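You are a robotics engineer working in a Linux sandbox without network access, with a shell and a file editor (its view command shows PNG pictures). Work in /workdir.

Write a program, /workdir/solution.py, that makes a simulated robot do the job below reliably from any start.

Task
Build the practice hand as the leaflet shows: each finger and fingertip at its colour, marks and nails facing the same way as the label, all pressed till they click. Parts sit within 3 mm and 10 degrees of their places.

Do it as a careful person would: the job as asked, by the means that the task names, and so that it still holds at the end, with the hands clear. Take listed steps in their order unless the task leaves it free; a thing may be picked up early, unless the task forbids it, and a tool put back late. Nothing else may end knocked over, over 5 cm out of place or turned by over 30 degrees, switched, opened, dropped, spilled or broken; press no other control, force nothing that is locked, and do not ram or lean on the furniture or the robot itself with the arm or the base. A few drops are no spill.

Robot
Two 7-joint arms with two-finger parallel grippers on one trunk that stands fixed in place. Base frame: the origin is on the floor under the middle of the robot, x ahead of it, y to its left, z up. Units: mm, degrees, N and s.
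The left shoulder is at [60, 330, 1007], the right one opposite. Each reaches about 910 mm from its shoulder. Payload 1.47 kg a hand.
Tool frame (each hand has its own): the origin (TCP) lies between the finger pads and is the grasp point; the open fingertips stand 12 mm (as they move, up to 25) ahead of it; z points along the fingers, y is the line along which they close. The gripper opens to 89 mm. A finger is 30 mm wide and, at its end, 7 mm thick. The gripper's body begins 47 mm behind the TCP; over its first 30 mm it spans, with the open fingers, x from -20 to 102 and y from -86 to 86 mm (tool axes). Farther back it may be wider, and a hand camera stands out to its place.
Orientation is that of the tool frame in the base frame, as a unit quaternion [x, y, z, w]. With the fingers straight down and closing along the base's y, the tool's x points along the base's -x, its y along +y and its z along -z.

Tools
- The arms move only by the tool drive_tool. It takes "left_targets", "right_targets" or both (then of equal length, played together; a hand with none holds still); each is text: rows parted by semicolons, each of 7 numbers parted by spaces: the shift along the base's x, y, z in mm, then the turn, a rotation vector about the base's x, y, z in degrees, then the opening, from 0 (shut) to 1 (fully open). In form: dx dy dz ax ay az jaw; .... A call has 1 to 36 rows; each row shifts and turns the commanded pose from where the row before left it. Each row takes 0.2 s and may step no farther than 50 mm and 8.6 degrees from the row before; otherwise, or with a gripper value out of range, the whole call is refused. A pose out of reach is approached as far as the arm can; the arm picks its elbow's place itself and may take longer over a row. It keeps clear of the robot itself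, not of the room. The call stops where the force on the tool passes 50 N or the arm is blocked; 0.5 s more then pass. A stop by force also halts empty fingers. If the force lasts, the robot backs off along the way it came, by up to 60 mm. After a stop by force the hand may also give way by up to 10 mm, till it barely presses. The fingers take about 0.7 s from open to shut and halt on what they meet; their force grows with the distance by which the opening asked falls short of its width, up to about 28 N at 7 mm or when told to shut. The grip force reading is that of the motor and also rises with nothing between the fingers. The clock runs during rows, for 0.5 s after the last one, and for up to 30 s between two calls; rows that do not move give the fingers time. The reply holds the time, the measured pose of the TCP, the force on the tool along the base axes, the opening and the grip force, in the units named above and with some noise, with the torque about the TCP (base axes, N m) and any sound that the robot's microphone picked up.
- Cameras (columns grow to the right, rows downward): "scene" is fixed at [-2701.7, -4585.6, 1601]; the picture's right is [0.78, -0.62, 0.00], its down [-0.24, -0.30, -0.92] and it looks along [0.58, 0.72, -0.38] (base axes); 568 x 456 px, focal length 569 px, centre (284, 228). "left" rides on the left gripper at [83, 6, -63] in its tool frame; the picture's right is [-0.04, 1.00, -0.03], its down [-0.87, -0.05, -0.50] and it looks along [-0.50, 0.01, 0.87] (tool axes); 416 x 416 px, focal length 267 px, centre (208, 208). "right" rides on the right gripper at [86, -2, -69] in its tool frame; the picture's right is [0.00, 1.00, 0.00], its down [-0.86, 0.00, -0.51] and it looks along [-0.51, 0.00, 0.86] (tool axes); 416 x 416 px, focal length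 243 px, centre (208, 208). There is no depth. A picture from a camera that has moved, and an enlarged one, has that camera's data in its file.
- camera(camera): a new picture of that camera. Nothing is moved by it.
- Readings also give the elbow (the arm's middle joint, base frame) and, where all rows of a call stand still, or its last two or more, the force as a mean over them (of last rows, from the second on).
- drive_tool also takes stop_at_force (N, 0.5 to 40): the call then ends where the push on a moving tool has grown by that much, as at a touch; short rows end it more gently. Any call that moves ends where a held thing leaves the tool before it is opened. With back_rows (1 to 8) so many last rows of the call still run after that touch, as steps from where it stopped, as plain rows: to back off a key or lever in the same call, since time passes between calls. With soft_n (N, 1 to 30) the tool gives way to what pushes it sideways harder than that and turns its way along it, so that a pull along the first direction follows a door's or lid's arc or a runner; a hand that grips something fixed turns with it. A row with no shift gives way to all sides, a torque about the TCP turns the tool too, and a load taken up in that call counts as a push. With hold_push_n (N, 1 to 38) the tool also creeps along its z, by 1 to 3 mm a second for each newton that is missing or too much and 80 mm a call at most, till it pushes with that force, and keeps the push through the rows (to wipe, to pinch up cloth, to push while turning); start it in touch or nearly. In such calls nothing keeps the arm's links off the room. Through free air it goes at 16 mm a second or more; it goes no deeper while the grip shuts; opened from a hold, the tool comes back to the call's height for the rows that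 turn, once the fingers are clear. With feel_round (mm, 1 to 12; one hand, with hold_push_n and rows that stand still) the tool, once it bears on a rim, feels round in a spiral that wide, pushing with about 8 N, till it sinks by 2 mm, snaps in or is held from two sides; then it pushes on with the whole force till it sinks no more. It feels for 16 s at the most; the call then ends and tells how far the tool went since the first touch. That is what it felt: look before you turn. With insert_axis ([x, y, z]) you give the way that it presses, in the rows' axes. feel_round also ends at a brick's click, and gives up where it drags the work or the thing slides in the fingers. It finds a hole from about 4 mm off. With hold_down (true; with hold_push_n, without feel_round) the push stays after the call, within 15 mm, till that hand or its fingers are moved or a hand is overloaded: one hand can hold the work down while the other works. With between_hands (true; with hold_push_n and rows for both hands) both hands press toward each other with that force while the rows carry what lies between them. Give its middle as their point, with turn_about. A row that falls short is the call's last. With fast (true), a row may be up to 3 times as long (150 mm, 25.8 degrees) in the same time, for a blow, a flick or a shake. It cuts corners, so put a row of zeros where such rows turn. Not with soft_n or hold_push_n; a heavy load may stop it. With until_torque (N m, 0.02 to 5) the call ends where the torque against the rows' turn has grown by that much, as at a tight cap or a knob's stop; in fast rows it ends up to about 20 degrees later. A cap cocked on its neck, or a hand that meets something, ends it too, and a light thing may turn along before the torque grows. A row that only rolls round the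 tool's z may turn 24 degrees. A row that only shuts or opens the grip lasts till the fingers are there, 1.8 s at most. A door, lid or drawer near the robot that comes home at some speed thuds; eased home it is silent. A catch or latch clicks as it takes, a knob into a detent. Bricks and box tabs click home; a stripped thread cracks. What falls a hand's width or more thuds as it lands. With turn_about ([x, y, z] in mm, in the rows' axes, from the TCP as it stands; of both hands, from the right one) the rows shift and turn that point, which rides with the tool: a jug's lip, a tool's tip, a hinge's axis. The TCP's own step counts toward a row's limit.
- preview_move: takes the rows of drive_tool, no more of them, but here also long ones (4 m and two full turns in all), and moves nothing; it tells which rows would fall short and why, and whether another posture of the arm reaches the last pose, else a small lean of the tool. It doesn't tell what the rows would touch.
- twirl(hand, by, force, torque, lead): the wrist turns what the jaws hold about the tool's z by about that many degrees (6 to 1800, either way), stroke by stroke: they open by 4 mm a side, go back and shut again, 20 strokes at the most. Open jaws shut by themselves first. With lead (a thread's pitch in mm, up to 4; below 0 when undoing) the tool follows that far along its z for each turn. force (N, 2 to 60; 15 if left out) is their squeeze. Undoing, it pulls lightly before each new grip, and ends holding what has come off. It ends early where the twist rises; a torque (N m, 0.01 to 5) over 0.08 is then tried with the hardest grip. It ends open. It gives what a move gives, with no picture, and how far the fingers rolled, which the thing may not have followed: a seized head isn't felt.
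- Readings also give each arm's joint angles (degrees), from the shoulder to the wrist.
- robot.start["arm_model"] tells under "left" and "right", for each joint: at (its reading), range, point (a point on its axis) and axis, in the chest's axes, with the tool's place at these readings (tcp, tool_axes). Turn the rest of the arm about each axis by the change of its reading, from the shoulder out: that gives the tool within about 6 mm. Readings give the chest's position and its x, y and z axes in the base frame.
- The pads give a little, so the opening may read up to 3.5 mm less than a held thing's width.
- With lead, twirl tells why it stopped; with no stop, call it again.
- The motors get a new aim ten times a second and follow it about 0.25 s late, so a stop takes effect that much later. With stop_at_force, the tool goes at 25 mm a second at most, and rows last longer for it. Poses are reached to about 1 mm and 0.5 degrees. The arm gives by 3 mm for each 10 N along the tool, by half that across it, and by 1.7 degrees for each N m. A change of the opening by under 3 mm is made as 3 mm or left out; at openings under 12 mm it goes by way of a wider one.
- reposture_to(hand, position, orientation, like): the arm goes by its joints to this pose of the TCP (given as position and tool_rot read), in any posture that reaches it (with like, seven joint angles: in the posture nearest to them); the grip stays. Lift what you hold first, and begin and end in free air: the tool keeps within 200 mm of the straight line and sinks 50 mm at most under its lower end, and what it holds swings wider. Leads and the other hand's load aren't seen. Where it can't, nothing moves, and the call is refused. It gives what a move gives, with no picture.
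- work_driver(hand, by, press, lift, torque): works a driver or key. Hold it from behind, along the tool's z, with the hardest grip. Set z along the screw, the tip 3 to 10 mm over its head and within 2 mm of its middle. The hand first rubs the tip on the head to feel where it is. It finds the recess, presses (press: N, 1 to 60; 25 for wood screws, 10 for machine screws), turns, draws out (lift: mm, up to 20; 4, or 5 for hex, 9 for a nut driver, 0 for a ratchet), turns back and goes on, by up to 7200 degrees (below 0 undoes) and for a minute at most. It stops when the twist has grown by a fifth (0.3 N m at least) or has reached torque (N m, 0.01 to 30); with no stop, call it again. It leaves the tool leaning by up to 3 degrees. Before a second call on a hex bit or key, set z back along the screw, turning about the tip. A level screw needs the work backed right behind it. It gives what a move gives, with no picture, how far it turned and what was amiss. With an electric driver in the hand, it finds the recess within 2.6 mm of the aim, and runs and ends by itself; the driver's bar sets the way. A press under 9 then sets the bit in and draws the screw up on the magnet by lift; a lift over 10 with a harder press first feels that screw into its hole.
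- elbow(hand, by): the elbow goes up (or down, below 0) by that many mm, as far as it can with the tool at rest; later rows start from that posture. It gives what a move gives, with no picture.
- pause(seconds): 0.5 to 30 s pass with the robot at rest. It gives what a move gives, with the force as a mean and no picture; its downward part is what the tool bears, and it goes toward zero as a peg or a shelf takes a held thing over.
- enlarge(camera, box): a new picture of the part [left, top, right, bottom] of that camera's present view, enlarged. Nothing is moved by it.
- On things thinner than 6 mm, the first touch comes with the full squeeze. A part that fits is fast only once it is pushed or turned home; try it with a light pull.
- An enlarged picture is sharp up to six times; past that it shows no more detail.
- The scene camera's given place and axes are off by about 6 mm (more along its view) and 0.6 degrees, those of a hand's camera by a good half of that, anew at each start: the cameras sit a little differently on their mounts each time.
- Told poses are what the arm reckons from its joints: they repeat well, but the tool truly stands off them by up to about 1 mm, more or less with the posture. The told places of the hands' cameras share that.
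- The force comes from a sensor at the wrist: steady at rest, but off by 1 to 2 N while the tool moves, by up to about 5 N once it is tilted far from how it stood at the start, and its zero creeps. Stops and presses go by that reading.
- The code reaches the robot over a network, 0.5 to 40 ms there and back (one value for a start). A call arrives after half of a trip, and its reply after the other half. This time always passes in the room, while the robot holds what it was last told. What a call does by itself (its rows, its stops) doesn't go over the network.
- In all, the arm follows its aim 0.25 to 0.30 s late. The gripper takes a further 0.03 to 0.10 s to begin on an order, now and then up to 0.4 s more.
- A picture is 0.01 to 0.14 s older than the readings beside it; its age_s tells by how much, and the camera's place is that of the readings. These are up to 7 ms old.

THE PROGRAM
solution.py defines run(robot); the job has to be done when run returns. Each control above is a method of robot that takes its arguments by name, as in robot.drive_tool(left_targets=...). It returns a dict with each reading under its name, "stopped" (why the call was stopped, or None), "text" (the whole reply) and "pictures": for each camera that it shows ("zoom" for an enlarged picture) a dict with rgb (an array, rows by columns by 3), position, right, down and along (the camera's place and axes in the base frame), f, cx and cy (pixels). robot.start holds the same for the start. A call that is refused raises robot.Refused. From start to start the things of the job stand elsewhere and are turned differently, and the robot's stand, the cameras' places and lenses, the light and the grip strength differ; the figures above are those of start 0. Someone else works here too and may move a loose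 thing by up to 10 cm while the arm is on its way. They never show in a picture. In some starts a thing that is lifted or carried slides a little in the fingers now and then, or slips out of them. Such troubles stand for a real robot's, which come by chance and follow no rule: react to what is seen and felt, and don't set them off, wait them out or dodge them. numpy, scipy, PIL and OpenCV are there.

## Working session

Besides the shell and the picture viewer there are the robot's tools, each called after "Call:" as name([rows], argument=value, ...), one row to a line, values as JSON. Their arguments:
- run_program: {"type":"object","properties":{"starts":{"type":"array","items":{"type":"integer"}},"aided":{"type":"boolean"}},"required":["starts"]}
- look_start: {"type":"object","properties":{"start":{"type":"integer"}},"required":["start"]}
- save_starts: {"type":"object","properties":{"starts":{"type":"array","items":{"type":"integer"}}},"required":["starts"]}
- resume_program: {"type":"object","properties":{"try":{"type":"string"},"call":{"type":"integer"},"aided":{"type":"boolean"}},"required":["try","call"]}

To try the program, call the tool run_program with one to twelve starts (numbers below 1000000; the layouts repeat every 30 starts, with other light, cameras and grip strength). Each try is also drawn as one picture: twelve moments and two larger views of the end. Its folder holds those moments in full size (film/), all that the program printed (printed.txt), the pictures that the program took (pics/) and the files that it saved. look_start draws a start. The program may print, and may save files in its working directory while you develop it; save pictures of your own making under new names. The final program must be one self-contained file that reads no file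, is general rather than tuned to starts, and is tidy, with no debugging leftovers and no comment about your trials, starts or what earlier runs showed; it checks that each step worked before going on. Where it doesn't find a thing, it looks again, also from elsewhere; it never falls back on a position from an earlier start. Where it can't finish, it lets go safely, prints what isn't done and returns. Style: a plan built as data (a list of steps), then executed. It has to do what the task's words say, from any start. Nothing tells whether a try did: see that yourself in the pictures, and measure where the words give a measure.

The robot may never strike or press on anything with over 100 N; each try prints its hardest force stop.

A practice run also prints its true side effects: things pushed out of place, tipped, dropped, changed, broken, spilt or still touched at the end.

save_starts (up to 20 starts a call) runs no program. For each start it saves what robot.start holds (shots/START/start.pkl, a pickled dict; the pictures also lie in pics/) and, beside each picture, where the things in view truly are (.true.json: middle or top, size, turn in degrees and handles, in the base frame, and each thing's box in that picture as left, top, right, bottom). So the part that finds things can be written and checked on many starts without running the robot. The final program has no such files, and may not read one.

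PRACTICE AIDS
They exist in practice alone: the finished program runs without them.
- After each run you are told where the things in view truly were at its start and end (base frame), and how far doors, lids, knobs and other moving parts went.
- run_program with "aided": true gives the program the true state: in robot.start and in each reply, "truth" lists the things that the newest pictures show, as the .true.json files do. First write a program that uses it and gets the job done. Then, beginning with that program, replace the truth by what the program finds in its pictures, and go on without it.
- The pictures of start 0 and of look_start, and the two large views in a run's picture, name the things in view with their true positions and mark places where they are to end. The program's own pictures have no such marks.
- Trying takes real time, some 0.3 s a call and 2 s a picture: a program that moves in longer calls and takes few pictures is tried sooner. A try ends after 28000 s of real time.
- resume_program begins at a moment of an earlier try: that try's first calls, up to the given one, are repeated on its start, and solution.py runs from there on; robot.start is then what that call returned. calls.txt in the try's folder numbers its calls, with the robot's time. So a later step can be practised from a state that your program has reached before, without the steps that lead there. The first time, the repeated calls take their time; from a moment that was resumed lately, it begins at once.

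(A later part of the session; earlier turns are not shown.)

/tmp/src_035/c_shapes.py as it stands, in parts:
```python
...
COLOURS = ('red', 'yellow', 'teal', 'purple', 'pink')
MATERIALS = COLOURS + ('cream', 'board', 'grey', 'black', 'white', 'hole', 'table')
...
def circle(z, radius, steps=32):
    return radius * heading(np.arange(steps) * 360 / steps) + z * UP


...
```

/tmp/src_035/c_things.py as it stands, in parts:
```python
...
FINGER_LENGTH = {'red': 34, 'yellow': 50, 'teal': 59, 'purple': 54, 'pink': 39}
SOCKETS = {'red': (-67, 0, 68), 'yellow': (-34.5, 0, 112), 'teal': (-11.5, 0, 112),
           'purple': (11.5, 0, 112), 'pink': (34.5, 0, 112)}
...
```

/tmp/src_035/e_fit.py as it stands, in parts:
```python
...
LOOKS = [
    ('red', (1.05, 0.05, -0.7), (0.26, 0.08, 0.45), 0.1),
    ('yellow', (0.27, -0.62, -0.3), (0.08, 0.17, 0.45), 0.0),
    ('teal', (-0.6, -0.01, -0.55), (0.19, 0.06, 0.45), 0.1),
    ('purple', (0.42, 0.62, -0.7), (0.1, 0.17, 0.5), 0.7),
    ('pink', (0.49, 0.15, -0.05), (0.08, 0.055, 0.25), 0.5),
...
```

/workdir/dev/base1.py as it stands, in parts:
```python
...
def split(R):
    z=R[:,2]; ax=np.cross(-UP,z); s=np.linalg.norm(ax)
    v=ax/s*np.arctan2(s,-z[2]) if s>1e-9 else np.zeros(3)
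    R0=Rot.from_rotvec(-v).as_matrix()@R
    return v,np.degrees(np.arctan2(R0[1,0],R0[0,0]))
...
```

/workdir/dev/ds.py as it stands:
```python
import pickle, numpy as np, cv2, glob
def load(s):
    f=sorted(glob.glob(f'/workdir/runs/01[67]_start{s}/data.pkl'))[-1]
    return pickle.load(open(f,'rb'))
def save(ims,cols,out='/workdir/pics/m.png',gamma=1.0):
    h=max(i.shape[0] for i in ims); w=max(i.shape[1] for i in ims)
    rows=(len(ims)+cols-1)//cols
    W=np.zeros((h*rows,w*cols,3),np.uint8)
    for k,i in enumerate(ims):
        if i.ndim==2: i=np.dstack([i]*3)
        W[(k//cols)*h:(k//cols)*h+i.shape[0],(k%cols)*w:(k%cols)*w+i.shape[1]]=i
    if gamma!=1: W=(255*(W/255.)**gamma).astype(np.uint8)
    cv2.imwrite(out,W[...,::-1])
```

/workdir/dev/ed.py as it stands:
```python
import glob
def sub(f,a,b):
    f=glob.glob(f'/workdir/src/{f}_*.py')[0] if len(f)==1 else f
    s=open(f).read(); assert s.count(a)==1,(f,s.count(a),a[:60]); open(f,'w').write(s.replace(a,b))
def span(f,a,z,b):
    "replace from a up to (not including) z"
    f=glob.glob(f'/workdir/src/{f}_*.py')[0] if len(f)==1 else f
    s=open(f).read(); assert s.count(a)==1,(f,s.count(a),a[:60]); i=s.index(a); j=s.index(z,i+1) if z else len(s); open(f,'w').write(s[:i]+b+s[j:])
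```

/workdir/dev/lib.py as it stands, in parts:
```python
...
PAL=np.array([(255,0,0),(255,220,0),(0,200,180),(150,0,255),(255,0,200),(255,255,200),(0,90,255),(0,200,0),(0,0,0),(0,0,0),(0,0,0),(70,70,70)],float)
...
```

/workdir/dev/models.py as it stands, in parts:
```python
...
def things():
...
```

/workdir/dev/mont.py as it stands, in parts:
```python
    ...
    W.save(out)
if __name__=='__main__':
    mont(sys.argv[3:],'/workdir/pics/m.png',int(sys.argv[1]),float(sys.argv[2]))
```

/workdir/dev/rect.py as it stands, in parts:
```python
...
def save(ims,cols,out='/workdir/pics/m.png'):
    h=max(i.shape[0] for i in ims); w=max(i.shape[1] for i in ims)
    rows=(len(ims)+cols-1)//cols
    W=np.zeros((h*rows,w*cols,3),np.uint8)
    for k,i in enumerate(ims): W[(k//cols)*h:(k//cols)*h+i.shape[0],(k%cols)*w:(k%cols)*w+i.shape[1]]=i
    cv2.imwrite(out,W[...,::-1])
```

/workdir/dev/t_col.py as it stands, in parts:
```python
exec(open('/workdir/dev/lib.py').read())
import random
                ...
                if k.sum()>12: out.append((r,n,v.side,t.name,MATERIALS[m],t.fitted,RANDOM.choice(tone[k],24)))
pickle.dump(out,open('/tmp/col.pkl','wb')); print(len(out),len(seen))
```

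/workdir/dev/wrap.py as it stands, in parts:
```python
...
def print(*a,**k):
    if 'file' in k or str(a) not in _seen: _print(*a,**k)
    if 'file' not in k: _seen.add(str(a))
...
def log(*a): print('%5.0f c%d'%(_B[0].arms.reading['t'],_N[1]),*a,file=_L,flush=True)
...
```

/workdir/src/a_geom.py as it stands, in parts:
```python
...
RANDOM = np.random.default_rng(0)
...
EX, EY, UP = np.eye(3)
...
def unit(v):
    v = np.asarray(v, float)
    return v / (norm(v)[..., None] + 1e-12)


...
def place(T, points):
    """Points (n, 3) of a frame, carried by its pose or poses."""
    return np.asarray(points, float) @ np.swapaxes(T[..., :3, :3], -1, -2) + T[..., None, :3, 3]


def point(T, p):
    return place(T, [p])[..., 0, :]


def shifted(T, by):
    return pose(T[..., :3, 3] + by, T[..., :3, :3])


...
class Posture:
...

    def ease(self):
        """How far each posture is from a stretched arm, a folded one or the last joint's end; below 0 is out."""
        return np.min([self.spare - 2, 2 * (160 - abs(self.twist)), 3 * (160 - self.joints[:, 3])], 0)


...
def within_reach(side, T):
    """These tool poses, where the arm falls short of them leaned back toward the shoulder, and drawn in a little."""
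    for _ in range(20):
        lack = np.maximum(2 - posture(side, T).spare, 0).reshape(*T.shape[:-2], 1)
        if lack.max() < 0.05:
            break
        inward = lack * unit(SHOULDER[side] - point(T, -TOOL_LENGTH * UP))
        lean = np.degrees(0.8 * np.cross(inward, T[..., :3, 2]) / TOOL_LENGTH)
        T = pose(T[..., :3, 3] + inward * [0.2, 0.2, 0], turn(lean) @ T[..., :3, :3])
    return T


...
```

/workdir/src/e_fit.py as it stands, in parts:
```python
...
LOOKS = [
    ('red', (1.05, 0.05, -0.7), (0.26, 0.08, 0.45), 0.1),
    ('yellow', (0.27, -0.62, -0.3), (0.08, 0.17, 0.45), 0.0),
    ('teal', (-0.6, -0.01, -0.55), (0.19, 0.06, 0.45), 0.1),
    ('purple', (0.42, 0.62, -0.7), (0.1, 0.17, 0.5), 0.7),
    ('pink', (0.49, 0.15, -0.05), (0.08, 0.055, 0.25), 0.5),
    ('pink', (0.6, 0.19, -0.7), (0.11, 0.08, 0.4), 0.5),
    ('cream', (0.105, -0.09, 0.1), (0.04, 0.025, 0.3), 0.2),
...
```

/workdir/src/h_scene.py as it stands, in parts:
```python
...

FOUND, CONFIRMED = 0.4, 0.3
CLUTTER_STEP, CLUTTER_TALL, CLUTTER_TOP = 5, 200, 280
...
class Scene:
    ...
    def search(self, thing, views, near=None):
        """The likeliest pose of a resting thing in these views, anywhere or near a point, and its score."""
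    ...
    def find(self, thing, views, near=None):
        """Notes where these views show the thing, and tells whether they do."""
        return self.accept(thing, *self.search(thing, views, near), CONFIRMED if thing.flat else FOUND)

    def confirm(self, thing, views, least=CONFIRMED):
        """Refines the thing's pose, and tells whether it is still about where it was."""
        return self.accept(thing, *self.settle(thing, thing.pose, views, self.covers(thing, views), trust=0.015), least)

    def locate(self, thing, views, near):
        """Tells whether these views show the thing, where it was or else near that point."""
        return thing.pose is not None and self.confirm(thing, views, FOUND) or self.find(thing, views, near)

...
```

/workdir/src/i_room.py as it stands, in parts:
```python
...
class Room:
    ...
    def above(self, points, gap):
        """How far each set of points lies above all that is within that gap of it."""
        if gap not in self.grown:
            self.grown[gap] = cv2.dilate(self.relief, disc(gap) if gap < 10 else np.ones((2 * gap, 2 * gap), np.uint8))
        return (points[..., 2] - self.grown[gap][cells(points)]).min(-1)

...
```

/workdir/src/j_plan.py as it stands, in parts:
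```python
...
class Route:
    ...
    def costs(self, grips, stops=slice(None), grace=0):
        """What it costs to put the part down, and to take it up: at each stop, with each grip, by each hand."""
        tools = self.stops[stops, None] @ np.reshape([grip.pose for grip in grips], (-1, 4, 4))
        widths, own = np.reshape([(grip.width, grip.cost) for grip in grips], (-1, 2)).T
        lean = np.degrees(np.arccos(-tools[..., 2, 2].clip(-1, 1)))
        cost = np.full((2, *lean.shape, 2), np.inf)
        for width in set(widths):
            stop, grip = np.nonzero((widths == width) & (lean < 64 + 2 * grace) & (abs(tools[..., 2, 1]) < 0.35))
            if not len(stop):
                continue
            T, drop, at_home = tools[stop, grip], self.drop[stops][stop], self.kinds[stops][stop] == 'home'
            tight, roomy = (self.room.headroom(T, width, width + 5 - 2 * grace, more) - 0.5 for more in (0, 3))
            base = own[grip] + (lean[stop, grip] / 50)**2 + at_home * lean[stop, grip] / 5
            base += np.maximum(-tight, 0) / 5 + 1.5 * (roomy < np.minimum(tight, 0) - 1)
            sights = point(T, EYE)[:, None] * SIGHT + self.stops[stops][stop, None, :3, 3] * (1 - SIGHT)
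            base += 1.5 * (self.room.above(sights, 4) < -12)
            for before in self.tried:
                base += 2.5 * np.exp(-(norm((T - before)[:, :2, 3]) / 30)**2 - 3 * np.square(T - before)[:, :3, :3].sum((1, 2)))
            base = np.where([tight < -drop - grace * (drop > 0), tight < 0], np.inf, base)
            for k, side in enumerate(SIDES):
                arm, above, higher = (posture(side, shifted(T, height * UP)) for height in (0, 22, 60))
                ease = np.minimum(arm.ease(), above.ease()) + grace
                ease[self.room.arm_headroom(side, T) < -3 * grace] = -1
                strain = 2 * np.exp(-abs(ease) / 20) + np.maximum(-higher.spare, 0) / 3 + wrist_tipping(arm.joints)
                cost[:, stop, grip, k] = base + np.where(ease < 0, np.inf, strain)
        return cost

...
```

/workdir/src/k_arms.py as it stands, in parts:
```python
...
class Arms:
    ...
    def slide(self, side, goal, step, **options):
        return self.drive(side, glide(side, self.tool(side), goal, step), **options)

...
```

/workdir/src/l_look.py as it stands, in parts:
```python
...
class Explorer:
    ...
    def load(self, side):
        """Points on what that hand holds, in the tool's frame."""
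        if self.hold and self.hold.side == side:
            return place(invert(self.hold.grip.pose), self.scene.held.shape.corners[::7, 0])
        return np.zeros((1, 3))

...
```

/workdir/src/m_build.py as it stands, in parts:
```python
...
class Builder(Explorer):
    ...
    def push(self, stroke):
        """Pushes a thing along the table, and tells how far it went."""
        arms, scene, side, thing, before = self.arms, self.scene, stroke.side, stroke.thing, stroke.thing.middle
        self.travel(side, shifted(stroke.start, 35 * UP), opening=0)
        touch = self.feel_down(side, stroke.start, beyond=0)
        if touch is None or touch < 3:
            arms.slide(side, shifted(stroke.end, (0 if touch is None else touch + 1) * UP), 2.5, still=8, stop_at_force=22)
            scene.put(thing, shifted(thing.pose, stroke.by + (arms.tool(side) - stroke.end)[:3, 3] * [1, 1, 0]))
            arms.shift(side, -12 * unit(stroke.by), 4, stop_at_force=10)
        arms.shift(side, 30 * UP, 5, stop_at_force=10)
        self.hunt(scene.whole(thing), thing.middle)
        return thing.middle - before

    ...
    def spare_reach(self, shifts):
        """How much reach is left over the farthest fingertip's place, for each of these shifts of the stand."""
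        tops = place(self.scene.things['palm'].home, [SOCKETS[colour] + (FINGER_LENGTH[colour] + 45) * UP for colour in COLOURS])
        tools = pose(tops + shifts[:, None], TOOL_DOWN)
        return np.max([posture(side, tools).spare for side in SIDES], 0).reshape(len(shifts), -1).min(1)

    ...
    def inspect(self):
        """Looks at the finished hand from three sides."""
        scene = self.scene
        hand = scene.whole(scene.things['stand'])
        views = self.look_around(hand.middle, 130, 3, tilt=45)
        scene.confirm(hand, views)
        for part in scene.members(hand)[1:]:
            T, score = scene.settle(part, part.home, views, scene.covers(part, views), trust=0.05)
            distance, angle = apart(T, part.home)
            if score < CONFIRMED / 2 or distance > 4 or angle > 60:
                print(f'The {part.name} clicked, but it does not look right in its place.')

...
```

View /workdir/pics/m.png

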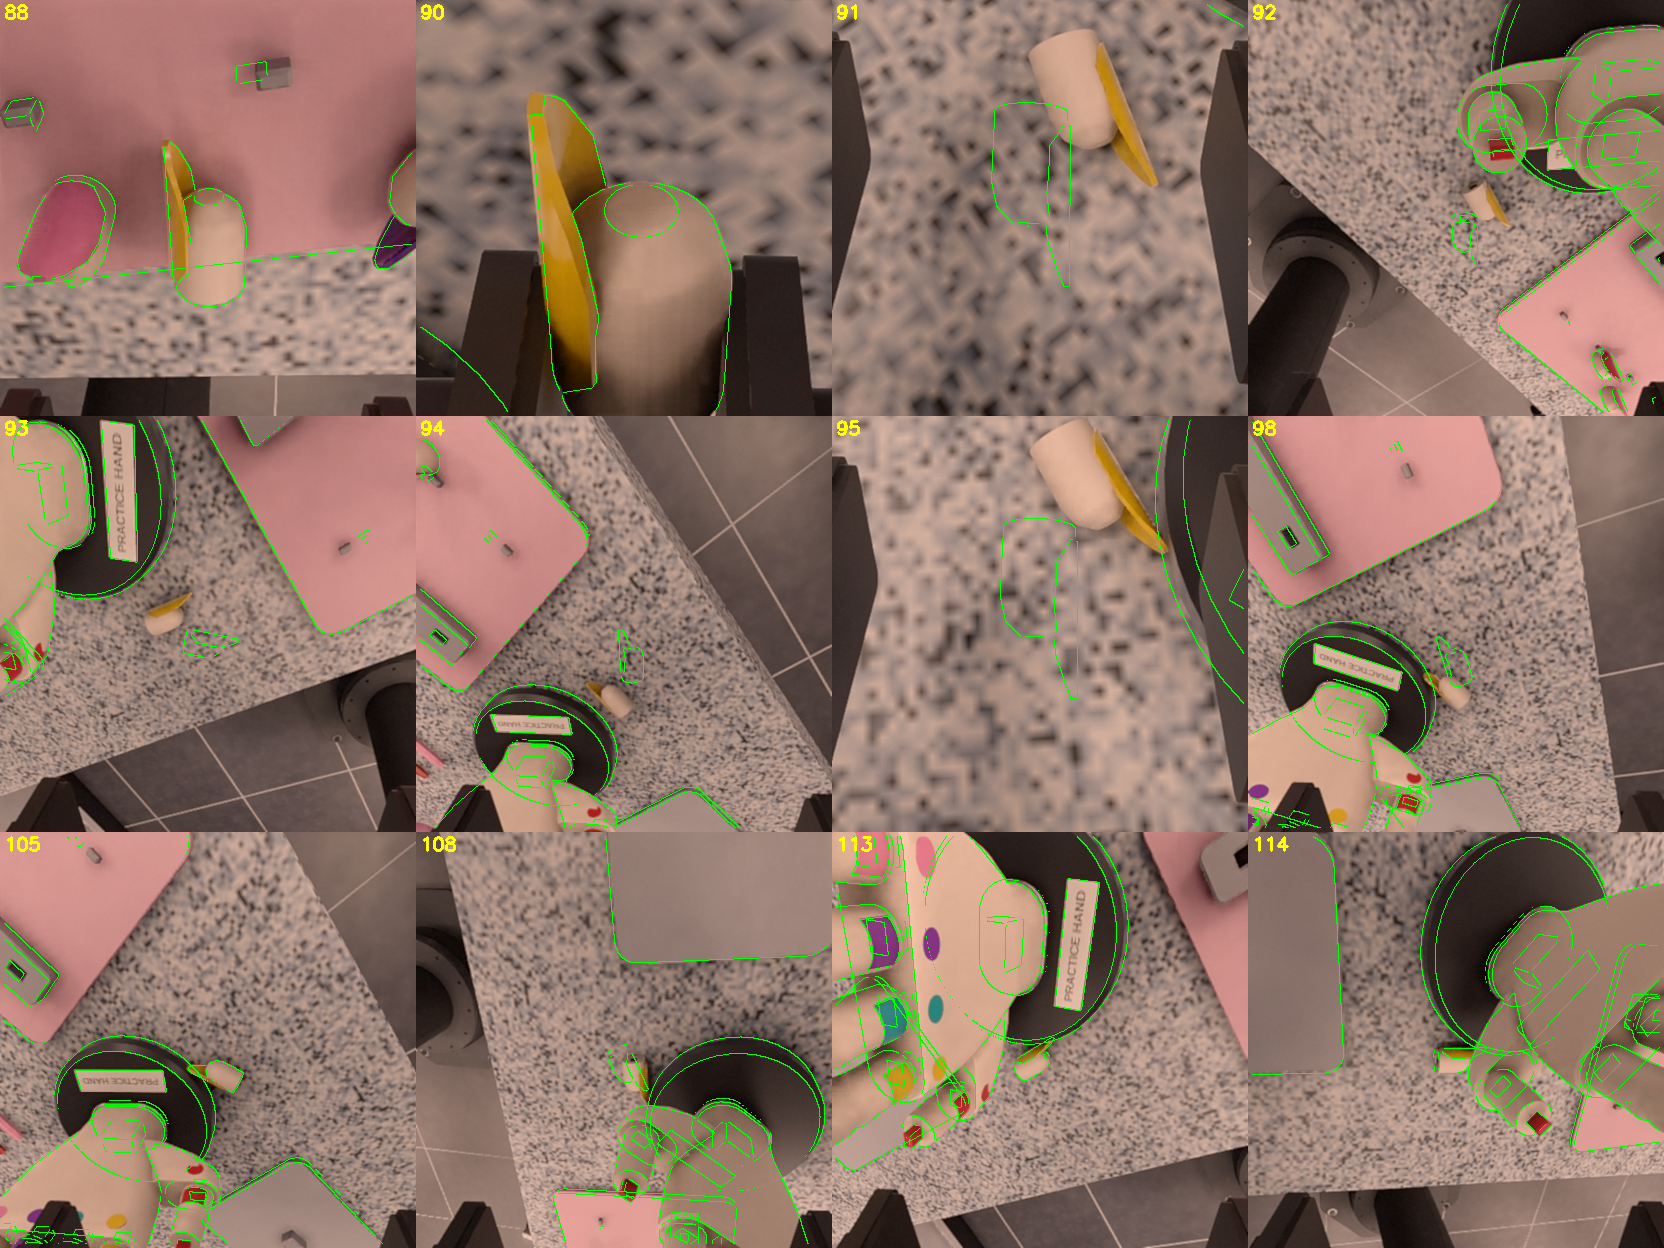

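```bash
cd /workdir && export OMP_NUM_THREADS=1 && python3 - <<'EOF'
import glob,re,pickle,numpy as np
for d in sorted(glob.glob('runs/03[2-7]_*')):
    try: L=open(d+'/log.txt').read().splitlines(); tz=pickle.load(open(d+'/s_palm.pkl','rb'))['table']
    except: continue
    part=''; pend=None
    for l in L:
        l=re.sub(r' +',' ',l).replace('[ ','[')
        if ' PART ' in l: part=l.split('PART ')[1]
        if ' next ' in l:
            m=re.search(r'next spot \[(.*?)\] z\[(.*?)\]',l)
            pend=(float(m[1].split()[2])-tz,l.split()[0]) if m and int(m[2].split()[2])<50 and part!='palm' else None
        if pend and ' see ' in l and part in l:
            print(d[5:],part,'h%.0f'%pend[0],'dt',int(l.split()[0])-int(pend[1]),l.split(part)[1][:90]); pend=None
EOF
```

```text
034_start42 yellow finger h14 dt 19  0.70 d[-5. 3.5 -0.9] r[0.5 7.5 34.3] err[-1 -1 1]
034_start42 red finger h10 dt 26  0.60 d[-0.6 -0.8 -0.8] r[-0.2 2.1 -0.1] err[0 0 -1]
034_start42 teal tip h9 dt 24  0.73 d[2.3 -0.4 -0.1] r[1.3 -0.2 -36.2] err[0 1 -1]
034_start43 pink finger h9 dt 24  0.60 d[0.1 -1.4 1.8] r[0.2 0.2 9.5] err[-1 2 -1]
034_start45 yellow finger h14 dt 20  0.58 d[-3.7 -5.7 1.5] r[0.4 -0.3 -30. ] err[0 2 0]
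034_start45 red finger h9 dt 22  0.75 d[-3.2 -2.2 -1.5] r[0.8 -0.1 35.7] err[0 0 0]
034_start45 pink finger h9 dt 19  0.69 d[0. 0.2 -0.5] r[0.2 -0.1 -0.2] err[0 1 0]
034_start45 yellow tip h8 dt 27  0.77 d[-0.3 0.9 -0.3] r[0.3 1. 2. ] err[1 0 0]
034_start45 red tip h14 dt 25  0.65 d[-0.3 -0.2 -0.9] r[-1.1 0.7 0. ] err[0 -2 0]
034_start45 pink tip h8 dt 28  0.64 d[-0.5 -0.9 0.3] r[-0.3 1.7 0.6] err[0 1 0]
034_start46 yellow finger h9 dt 23  0.72 d[0.5 -0.1 -1.1] r[0.1 -0.6 0.6] err[1 0 0]
034_start46 teal tip h8 dt 26  0.75 d[0.5 -1. 0.2] r[-1.6 -0.8 2.1] err[1 0 -1]
034_start46 yellow tip h14 dt 24  0.76 d[-0.4 -1. -0.3] r[-0. 2.1 2.6] err[0 0 -1]
034_start46 red tip h15 dt 25  0.81 d[0.3 0.1 -2.3] r[0.2 0.9 -0.3] err[1 -1 0]
034_start47 yellow finger h9 dt 22  0.78 d[-0.4 -1. 0.2] r[0.1 -0.1 -6.8] err[0 1 -1]
034_start47 pink finger h9 dt 28  0.64 d[0.5 -0.9 -1.7] r[0.2 -0.4 -0.2] err[-1 -2 -1]
034_start47 teal tip h8 dt 23  0.70 d[0.1 -0.2 -0.2] r[-1.3 -0.6 0.5] err[0 0 -1]
034_start47 yellow tip h8 dt 19  0.71 d[-0.2 0.2 -0.9] r[0.9 0.9 1.2] err[1 1 -1]
034_start47 red tip h8 dt 23  0.65 d[0.4 -1.7 -0. ] r[-0.5 -1.8 -8.7] err[0 1 -1]
034_start47 pink tip h8 dt 23  0.58 d[-0.3 -0.3 -0.8] r[-0.1 1.2 2.2] err[0 0 -1]
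034_start48 yellow finger h9 dt 20  0.69 d[-0.4 -0.1 -0.1] r[0.4 -0. 0.9] err[0 1 0]
034_start48 red tip h8 dt 26  0.68 d[0.1 0.9 -0.1] r[-0. -0.5 1.9] err[-1 -1 -1]
034_start63 red finger h9 dt 21  0.70 d[0.1 1.4 -1.7] r[0.4 0.3 5.4] err[1 1 0]
034_start63 red finger h9 dt 25  0.60 d[-1. -1.1 1.8] r[-0.5 -0.6 -11.2] err[0 1 0]
034_start64 pink finger h9 dt 33  -0.28 REJECTED d[0.5 0.8 0.2] r[0.6 0.2 -6.6] err[-16 3 0]
034_start64 red tip h8 dt 30  0.71 d[0.5 -0.1 -0. ] r[-0.2 -1.5 1.7] err[0 0 -1]
034_start64 pink tip h8 dt 31  0.65 d[-0.1 0.1 0.1] r[-1. 0.7 1.1] err[0 0 -1]
034_start65 pink finger h9 dt 26  0.65 d[0.2 0.3 -1.1] r[-0.4 -0.3 1.1] err[1 0 1]
034_start66 yellow finger h9 dt 20  0.66 d[-2.4 4.6 -0.1] r[0.2 -0.6 34.9] err[0 1 0]
034_start68 yellow finger h15 dt 30  0.71 d[-0.4 0.7 0.4] r[-0.2 0.1 -0.1] err[1 0 0]
034_start68 yellow finger h14 dt 24  0.76 d[-1.7 6.9 -0.9] r[-0.4 -1.9 -71.6] err[0 -1 3]
034_start68 red tip h8 dt 24  0.71 d[0.4 0.5 -0.2] r[0.2 -1.8 0.9] err[0 1 0]
034_start68 pink tip h15 dt 29  0.82 d[1. 0.1 -2.2] r[-0.2 -0.3 1. ] err[1 -1 1]
034_start74 yellow finger h10 dt 22  0.74 d[-0.2 0.4 0.5] r[0.3 0.2 14.6] err[-1 -1 -1]
034_start74 pink tip h14 dt 22  0.77 d[1.1 -0.9 -0. ] r[-0.9 -2.7 1.1] err[-1 0 0]
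035_start100 red finger h9 dt 26  0.73 d[0.3 -0.7 -0.3] r[0.4 -0.5 -1.2] err[0 0 0]
035_start100 teal tip h8 dt 26  0.76 d[-0.2 -0.1 -0.1] r[-0.9 1.4 2.3] err[0 0 0]
035_start100 red tip h8 dt 30  0.74 d[0.2 -0.5 -0.7] r[0.3 -0.2 0.7] err[0 -1 0]
035_start101 yellow finger h10 dt 28  0.63 d[-0.6 -1.7 0.9] r[-1. -0.1 -8.4] err[0 -1 0]
035_start101 red finger h9 dt 17  0.72 d[0.1 -0.2 -0.8] r[0. 0.2 1.3] err[0 0 0]
035_start101 pink finger h9 dt 26  0.70 d[0.1 -0.8 -0.6] r[-0.1 -0.6 0.8] err[1 0 0]
035_start101 yellow tip h9 dt 20  0.09 REJECTED d[-2.2 1.2 -0. ] r[4.3 7.1 8.2] err[-7 4 -1]
035_start104 yellow finger h14 dt 31  0.55 d[2.6 -1. 1.1] r[4. -6.9 1. ] err[1 -2 1]
035_start106 teal finger h9 dt 32  0.60 d[-0. 6. -2.4] r[0.1 -0.7 45.2] err[1 1 0]
035_start106 yellow finger h9 dt 24  0.72 d[-0.1 -0.9 -0.9] r[-0.4 1.2 -2.3] err[0 0 1]
035_start106 yellow tip h8 dt 27  0.75 d[0.1 -0.7 -0.8] r[-0.7 0.3 2.4] err[0 0 0]
035_start106 purple tip h15 dt 20  0.79 d[-0.1 0.2 -1.1] r[0.2 0.8 -2.6] err[-1 0 0]
035_start107 yellow finger h9 dt 23  0.79 d[-0.1 0.2 -1. ] r[0.1 0.2 -1.5] err[1 0 0]
035_start107 pink finger h9 dt 29  0.79 d[0.2 0. 0.3] r[0.1 -0.8 1.1] err[1 0 0]
035_start107 teal tip h8 dt 23  0.75 d[0.1 -0.1 -0.4] r[-0.3 -0.1 1.8] err[0 0 0]
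035_start107 yellow tip h8 dt 20  0.75 d[-0.2 0.4 -0.2] r[-0.4 0.4 2.8] err[1 0 0]
035_start107 pink tip h8 dt 23  0.69 d[-0.3 0.6 1.4] r[-0.1 1.2 1. ] err[2 0 0]
035_start109 yellow finger h14 dt 34  0.77 d[-3.9 4.8 -0.9] r[-0.6 0.3 44. ] err[0 0 2]
035_start109 pink finger h9 dt 22  0.62 d[0. 0.3 0.6] r[-0. -0.6 1.4] err[0 -1 0]
035_start109 yellow tip h8 dt 20  0.76 d[0.1 0.4 -0.7] r[0.6 -0.2 1.1] err[0 -1 -1]
035_start109 red tip h8 dt 29  0.70 d[-0.1 -0.3 0.5] r[-0.3 -0.2 1.3] err[-1 0 -1]
035_start109 pink tip h8 dt 23  0.64 d[-0.3 -0. 0.3] r[-0.8 0.6 0.5] err[0 0 -1]
035_start75 yellow finger h10 dt 22  0.61 d[-0.5 0.1 1. ] r[0.2 -0.2 2.8] err[-1 1 0]
035_start75 red finger h9 dt 17  0.69 d[0.4 0.7 -0.5] r[0.6 0.1 -4.6] err[1 -1 0]
035_start90 yellow finger h15 dt 33  0.75 d[2.9 0.1 1. ] r[2.5 -8. 1.1] err[1 0 2]
035_start90 red finger h9 dt 29  0.72 d[0.4 0.8 -0.9] r[0.1 -0.6 0.5] err[0 0 0]
035_start90 pink finger h9 dt 22  0.70 d[-0.3 -0.2 -0.1] r[0.3 0.6 -1.6] err[0 -1 0]
035_start90 yellow tip h8 dt 35  0.75 d[0.2 -0.5 -0.9] r[-0.2 -1.2 -0.6] err[0 0 -1]
035_start90 red tip h9 dt 16  0.78 d[-0.5 0.3 -0.4] r[0.3 0.7 -2.4] err[0 0 -1]
035_start91 yellow finger h9 dt 17  0.77 d[0.7 -0.4 0.2] r[-0. -0.4 0.2] err[-1 0 -1]
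035_start91 red finger h9 dt 19  0.64 d[0.2 0. 0.8] r[0.4 -0.6 1.4] err[0 -3 -1]
035_start91 purple tip h8 dt 33  0.52 d[1. -1.4 -3.8] r[-0.9 -0.1 -0. ] err[-3 1 -1]
035_start92 red finger h9 dt 25  0.61 d[-0.1 0.7 0.3] r[-0.2 0. 3.6] err[0 0 -1]
035_start97 yellow finger h14 dt 34  0.78 d[-3.4 0.5 -1.3] r[-1.6 6.9 2.4] err[0 0 1]
035_start97 red finger h10 dt 23  0.72 d[-0.8 -1.2 -1.6] r[0. 2.1 -1.8] err[-1 0 -1]
035_start97 red finger h9 dt 22  0.67 d[-0.3 0.6 1.2] r[-0.2 -0.3 -0.7] err[-1 -1 -1]
035_start97 teal tip h8 dt 25  0.78 d[-0.1 -0.5 -1.2] r[0.2 1.4 1.7] err[0 0 0]
035_start97 red tip h8 dt 30  -0.30 REJECTED d[4.5 -4.8 -0.1] r[3.1 -11.8 -27.1] err[-7 74 -1]
035_start99 pink finger h9 dt 34  0.67 d[0.3 -0.7 -0.4] r[0.1 0. -0.5] err[-1 0 0]
035_start99 yellow tip h8 dt 21  0.78 d[0.1 1.5 -2.9] r[3.9 0.2 0.4] err[0 0 0]
035_start99 pink tip h9 dt 36  0.77 d[-1.1 0.6 1. ] r[-0.4 -2.1 -7.1] err[0 0 -1]
037_start104 yellow finger h15 dt 33  0.59 d[2.8 0.5 -0.1] r[3.2 -7.5 0.6] err[1 -1 3]
037_start106 yellow finger h9 dt 25  0.71 d[0. -1. 0.1] r[-0.3 0.6 -4.1] err[0 0 1]
037_start106 yellow finger h15 dt 23  0.61 d[-6.1 -0.2 -0.8] r[0.7 -0.2 43.1] err[0 0 0]
037_start106 yellow tip h14 dt 30  0.74 d[1.1 1.6 -1.4] r[-0.6 -3.4 2.3] err[-1 0 0]
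037_start109 yellow finger h9 dt 28  0.73 d[-0.1 0.6 -0.2] r[-0.2 -0.2 1.8] err[0 0 0]
037_start109 pink finger h9 dt 23  0.70 d[0.1 -0.3 0.2] r[0.2 -0.2 1.1] err[0 0 0]
037_start109 yellow tip h8 dt 22  0.78 d[-0. 0.5 -0.6] r[0.1 0.3 1.6] err[0 0 -1]
037_start109 pink tip h8 dt 27  0.70 d[-0.3 -0.3 0.3] r[-0.9 1.5 0.6] err[0 -1 -1]
037_start45 yellow finger h11 dt 20  0.75 d[0.3 1.4 -1.1] r[0.1 -2.7 15.6] err[0 1 2]
037_start45 red finger h9 dt 32  0.78 d[2.3 2.2 -1.8] r[1.4 1.1 -11.7] err[-1 -2 0]
037_start45 pink finger h9 dt 23  0.64 d[-0.7 -0.1 1.1] r[-0.5 -0.3 0.3] err[0 -1 0]
037_start46 yellow finger h9 dt 24  0.73 d[0.4 -1.6 -0.4] r[-0.3 0.2 -3.4] err[1 1 0]
037_start46 teal tip h8 dt 27  0.77 d[0.6 -0.6 -0.7] r[-0.6 -1.5 1.7] err[1 0 -1]
037_start46 yellow tip h8 dt 27  -0.26 REJECTED d[3.8 1.8 3.2] r[-18.5 12.4 177.7] err[-23 -7 -1]
037_start47 yellow finger h9 dt 19  -0.45 REJECTED d[-1.6 -0. -0.8] r[1.3 3.5 6.5] err[8 37 0]
037_start47 yellow finger h9 dt 21  0.75 d[2.9 1.9 -0.7] r[0.7 -0. 22.9] err[0 0 -1]
037_start47 pink finger h9 dt 22  0.57 d[0.5 0.3 -0.5] r[0.3 -0.6 1. ] err[0 1 -1]
037_start47 purple finger h14 dt 34  0.56 d[2.7 -3.2 0.6] r[-5.2 -2.2 -0.1] err[1 1 -1]
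037_start47 teal tip h11 dt 30  0.72 d[-0.6 1.3 -1.5] r[0.7 1.6 0.9] err[-1 -1 1]
037_start47 yellow tip h9 dt 26  0.33 d[-5.7 -1.1 -0.6] r[7.2 5.5 25.2] err[-6 -1 -1]
037_start47 red tip h15 dt 29  0.78 d[-0.2 -0.5 -3.2] r[-1. 0.1 -0.2] err[0 -2 4]
037_start47 red tip h9 dt 23  0.83 d[0.8 0.2 -0.4] r[-0.2 -0.9 -0.2] err[-1 -1 -2]
037_start47 pink tip h8 dt 27  0.52 d[0.4 -0.5 -0.8] r[-0.6 -1.1 0.9] err[0 1 -1]
037_start64 pink finger h9 dt 33  0.68 d[0.5 0.6 -0.1] r[-0.4 -0.5 0.4] err[0 1 0]
037_start64 red tip h8 dt 27  0.74 d[0.1 0.3 -0.3] r[0.1 -0.3 1.7] err[0 0 -1]
037_start74 yellow finger h9 dt 24  0.75 d[0.4 -0.7 0.2] r[0.1 -0.6 0.8] err[0 -1 -1]
037_start75 yellow finger h14 dt 24  -0.08 REJECTED d[3.2 4.2 -4.2] r[8.8 -6.8 0.7] err[13 4 5]
037_start75 red finger h9 dt 20  0.69 d[0.8 0.8 -0.9] r[0.4 0.3 -5.8] err[1 0 0]
037_start75 pink finger h11 dt 24  0.59 d[-0. -0.7 0.4] r[-0.7 -2.9 -13.8] err[0 0 1]
037_start75 yellow tip h8 dt 19  0.63 d[0.2 0.1 -0.8] r[0.2 0. 1.4] err[0 1 0]
037_start75 red tip h8 dt 29  0.75 d[0.3 -0.4 -0.2] r[-0.8 -0.6 0.9] err[0 0 -1]
037_start75 pink tip h8 dt 26  0.54 d[0.4 -0.1 0.4] r[-0.3 -0.9 1.4] err[1 -1 -1]
037_start91 yellow finger h9 dt 22  0.75 d[0.3 -0.1 0.5] r[0.3 -0.2 0.5] err[-1 -2 -1]
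037_start91 red finger h10 dt 33  0.70 d[-2.3 0.4 1.3] r[-2.3 8.9 2.6] err[0 -1 -3]
037_start91 purple finger h15 dt 34  0.71 d[3.1 -1.1 -0.5] r[1.5 -6.8 4.3] err[-1 -2 2]
037_start91 purple tip h8 dt 26  -0.01 REJECTED d[-5. -7.2 0.5] r[-9.3 14.8 -3.2] err[2 14 -3]
037_start91 purple tip h8 dt 25  0.76 d[0.3 0.2 -1.3] r[-0.3 -0.4 -0. ] err[-1 0 -2]
037_start92 red finger h9 dt 28  0.61 d[-0. 0.6 -0.9] r[0.1 -0.4 -4. ] err[0 0 -1]
037_start92 red finger h9 dt 26  0.74 d[-1.1 -1.5 -1.2] r[0.2 0.2 11.6] err[0 0 -1]
037_start92 red finger h9 dt 24  0.69 d[0.5 0. -0. ] r[0.4 -0.7 2.1] err[0 0 -1]
037_start92 purple finger h9 dt 19  0.40 d[-4. -4.6 -0.9] r[0.2 0.5 38. ] err[0 1 0]
037_start97 yellow finger h14 dt 36  0.74 d[-3.5 0.9 -0.9] r[-2.3 6.4 3.9] err[0 1 1]
037_start97 red finger h9 dt 24  0.74 d[0. -0.5 -1.6] r[-0.1 -0.3 -0.3] err[-1 -2 -1]
037_start97 teal tip h8 dt 26  0.69 d[0.4 0.3 -2. ] r[1. -0.9 3.2] err[2 1 -1]
037_start97 red tip h8 dt 35  0.71 d[0.5 1.4 -0.6] r[-0.2 -1.9 0.4] err[1 -1 -1]
```

```bash
cd /workdir && export OMP_NUM_THREADS=1 && cat > dev/t_col2.py <<'EOF'
exec(open('/workdir/dev/lib.py').read())
D=pickle.load(open('/tmp/col.pkl','rb'))
def cls(tone,LOOKS):
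    share = np.full(tone.shape[:-1] + (len(MATERIALS),), 1e-9, np.float32)
    for material, mean, spread, link in LOOKS:
        a, b, level = np.moveaxis((tone - np.float32(mean)) / np.float32(spread), -1, 0)
        distance = (a**2 + b**2 - 2 * link * a * b) / (1 - link**2) + level**2
        share[..., MATERIALS.index(material)] += (1 + distance / 10)**-6.5 / (np.prod(spread) * np.sqrt(1 - link**2))
    return share/share.sum(-1, keepdims=True)
X=np.array([d[-1] for d in D]); M=np.array([d[4] for d in D])
def report(L):
    for m in COLOURS+('cream','board'):
        s=cls(X[M==m],L).mean(1); own=s[:,MATERIALS.index(m)]
        print(m,len(s),'mean %.2f'%own.mean(),'p2,5,20',np.percentile(own,[2,5,20]),{MATERIALS[i]:round(float(x),2) for i,x in enumerate(s.mean(0)) if x>0.01})
if __name__=='__main__':
    report(LOOKS)
    ims=[]
    for ax,(lo,hi) in ((1,(-0.9,1.0)),(2,(-3,0.8))):
        im=np.full((800,800,3),255,np.uint8)
        def px(a,b): return int((a+1)/2.7*800),int(800-(b-lo)/(hi-lo)*800)
        for k in RANDOM.permutation(len(D)):
            t=np.median(X[k],0); c={'cream':(200,170,120)}.get(M[k],PAL[MATERIALS.index(M[k])])
            cv2.circle(im,px(t[0],t[ax]),2,tuple(map(int,c)),-1)
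        for m,mean,sp,link in LOOKS: cv2.ellipse(im,px(mean[0],mean[ax]),(int(sp[0]/2.7*800),int(sp[ax]/(hi-lo)*800)),0,0,360,(0,0,0),1)
        for a in np.arange(-1,1.8,.5): cv2.putText(im,'%.1f'%a,(px(a,0)[0],795),0,.4,(0,0,0))
        for b in np.arange(np.ceil(lo*2)/2,hi,.5): cv2.putText(im,'%.1f'%b,(2,px(0,b)[1]),0,.4,(0,0,0))
        ims.append(im)
    save(ims,2)
EOF
python3 dev/t_col2.py
```

```text
red 595 mean 0.85 p2,5,20 [0.24 0.43 0.74] {'red': 0.85, 'pink': 0.1, 'cream': 0.03, 'board': 0.02}
yellow 608 mean 0.96 p2,5,20 [0.55 0.78 0.96] {'yellow': 0.96, 'cream': 0.03}
teal 477 mean 0.91 p2,5,20 [0.34 0.57 0.84] {'teal': 0.91, 'cream': 0.03, 'table': 0.06}
purple 589 mean 0.93 p2,5,20 [0.49 0.66 0.9 ] {'purple': 0.93, 'pink': 0.02, 'board': 0.02, 'table': 0.02}
pink 600 mean 0.87 p2,5,20 [0.35 0.53 0.77] {'pink': 0.87, 'board': 0.1}
cream 3963 mean 0.94 p2,5,20 [0.61 0.75 0.91] {'cream': 0.94, 'board': 0.02, 'table': 0.03}
board 680 mean 0.94 p2,5,20 [0.79 0.86 0.92] {'board': 0.94, 'table': 0.04}
```

View /workdir/pics/m.png

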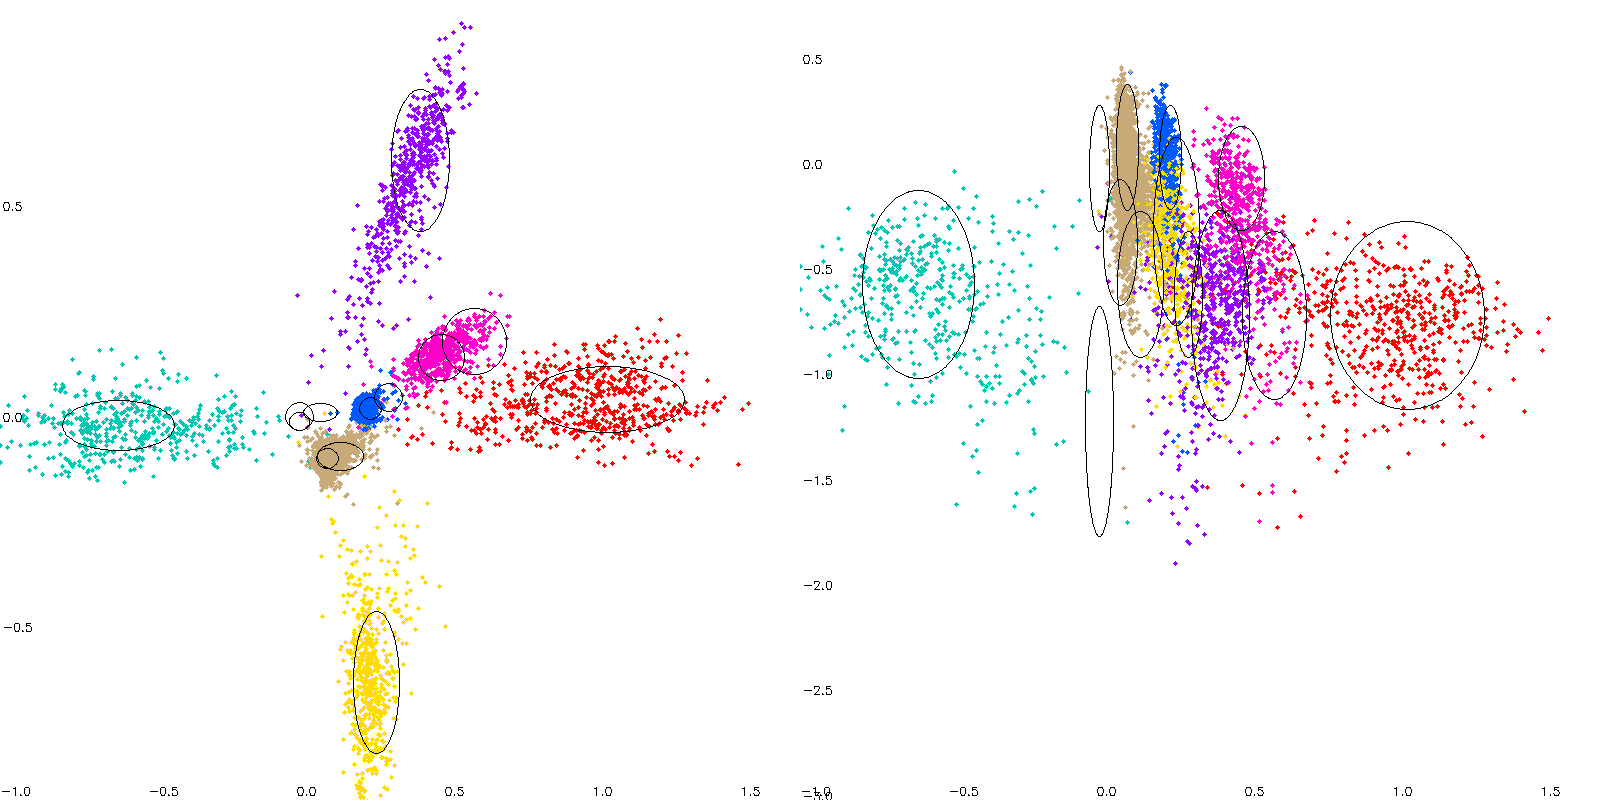

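```bash
cd /workdir && export OMP_NUM_THREADS=1 && cat > /tmp/e2.py <<'EOF'
exec(open('/workdir/dev/ed.py').read())
sub('e',"""    ('red', (1.05, 0.05, -0.7), (0.26, 0.08, 0.45), 0.1),
""","""    ('red', (1.05, 0.05, -0.7), (0.26, 0.08, 0.45), 0.1),
    ('red', (0.68, 0.0, -0.85), (0.17, 0.055, 0.5), 0.2),
""")
sub('e',"('purple', (0.42, 0.62, -0.7), (0.1, 0.17, 0.5), 0.7)","('purple', (0.39, 0.58, -0.7), (0.11, 0.18, 0.5), 0.75)")
sub('e',"('pink', (0.49, 0.15, -0.05), (0.08, 0.055, 0.25), 0.5)","('pink', (0.47, 0.15, -0.08), (0.08, 0.05, 0.25), 0.6)")
sub('e',"('pink', (0.6, 0.19, -0.7), (0.11, 0.08, 0.4), 0.5)","('pink', (0.57, 0.2, -0.65), (0.11, 0.065, 0.4), 0.6)")
sub('h','''        """Tells whether these views show the thing, where it was or else near that point."""
        return thing.pose is not None and self.confirm(thing, views, FOUND) or self.find(thing, views, near)''','''        """Tells whether these views show the thing: plainly where it was, or near that point, or else faintly where it was."""
        if thing.pose is None:
            return self.find(thing, views, near)
        return self.confirm(thing, views, FOUND) or self.find(thing, views, near) or thing.round and self.confirm(thing, views, FAINT)''')
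sub('h',"FOUND, CONFIRMED = 0.4, 0.3","FOUND, CONFIRMED, FAINT = 0.4, 0.3, 0.17")
sub('m',"score < CONFIRMED / 2","score < FAINT")
sub('a',"lean = np.degrees(0.8 * np.cross","lean = np.degrees(0.9 * np.cross")
sub('a',"inward * [0.2, 0.2, 0]","inward * [0.1, 0.1, 0]")
sub('a','''    def ease(self):
        """How far each posture is from a stretched arm, a folded one or the last joint's end; below 0 is out."""
        return np.min([self.spare - 2,''','''    def ease(self, grace=0):
        """How far each posture is from a stretched arm, a folded one or the last joint's end; below 0 is out."""
        return grace + np.min([self.spare - 2 + 6 * grace,''')
sub('j',"ease = np.minimum(arm.ease(), above.ease()) + grace","ease = np.minimum(arm.ease(grace), above.ease(grace))")
sub('m',"""            arms.slide(side, shifted(stroke.end, (0 if touch is None else touch + 1) * UP), 2.5, still=8, stop_at_force=22)
""","""            # The arm gives under the load, so a second go makes up for what the first fell short.
            any(arms.slide(side, shifted(stroke.end, (0 if touch is None else touch + 1) * UP), 2.5, stop_at_force=22) for _ in range(2))
""")
sub('m',"-12 * unit(stroke.by), 4, stop_at_force=10)","-18 * unit(stroke.by), 4, stop_at_force=10)")
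sub('m',"""        tops = place(self.scene.things['palm'].home, [SOCKETS[colour] + (FINGER_LENGTH[colour] + 45) * UP for colour in COLOURS])
""","""        # Beside the fingers, the tool has to stand off the thumb and cannot lean back.
        tops = place(self.scene.things['palm'].home, [SOCKETS[colour] + (FINGER_LENGTH[colour] + 45) * UP - 14 * EX * (colour == 'red')
                                                      for colour in COLOURS])
""")
EOF
python3 /tmp/e2.py; python3 -c "
__name__='x'
exec(open('/workdir/dev/t_col2.py').read()); report(LOOKS)"
```

```text
Traceback (most recent call last):
  File "<string>", line 3, in <module>
    exec(open('/workdir/dev/t_col2.py').read()); report(LOOKS)
    ~~~~^^^^^^^^^^^^^^^^^^^^^^^^^^^^^^^^^^^^^^^
  File "<string>", line 1, in <module>
  File "<string>", line 5, in <module>
  File "/tmp/cat_7894.py", line 430, in <module>
    @dataclass(eq=False)
     ~~~~~~~~~^^^^^^^^^^
AttributeError: 'NoneType' object has no attribute '__dict__'. Did you mean: '__dir__'?
```

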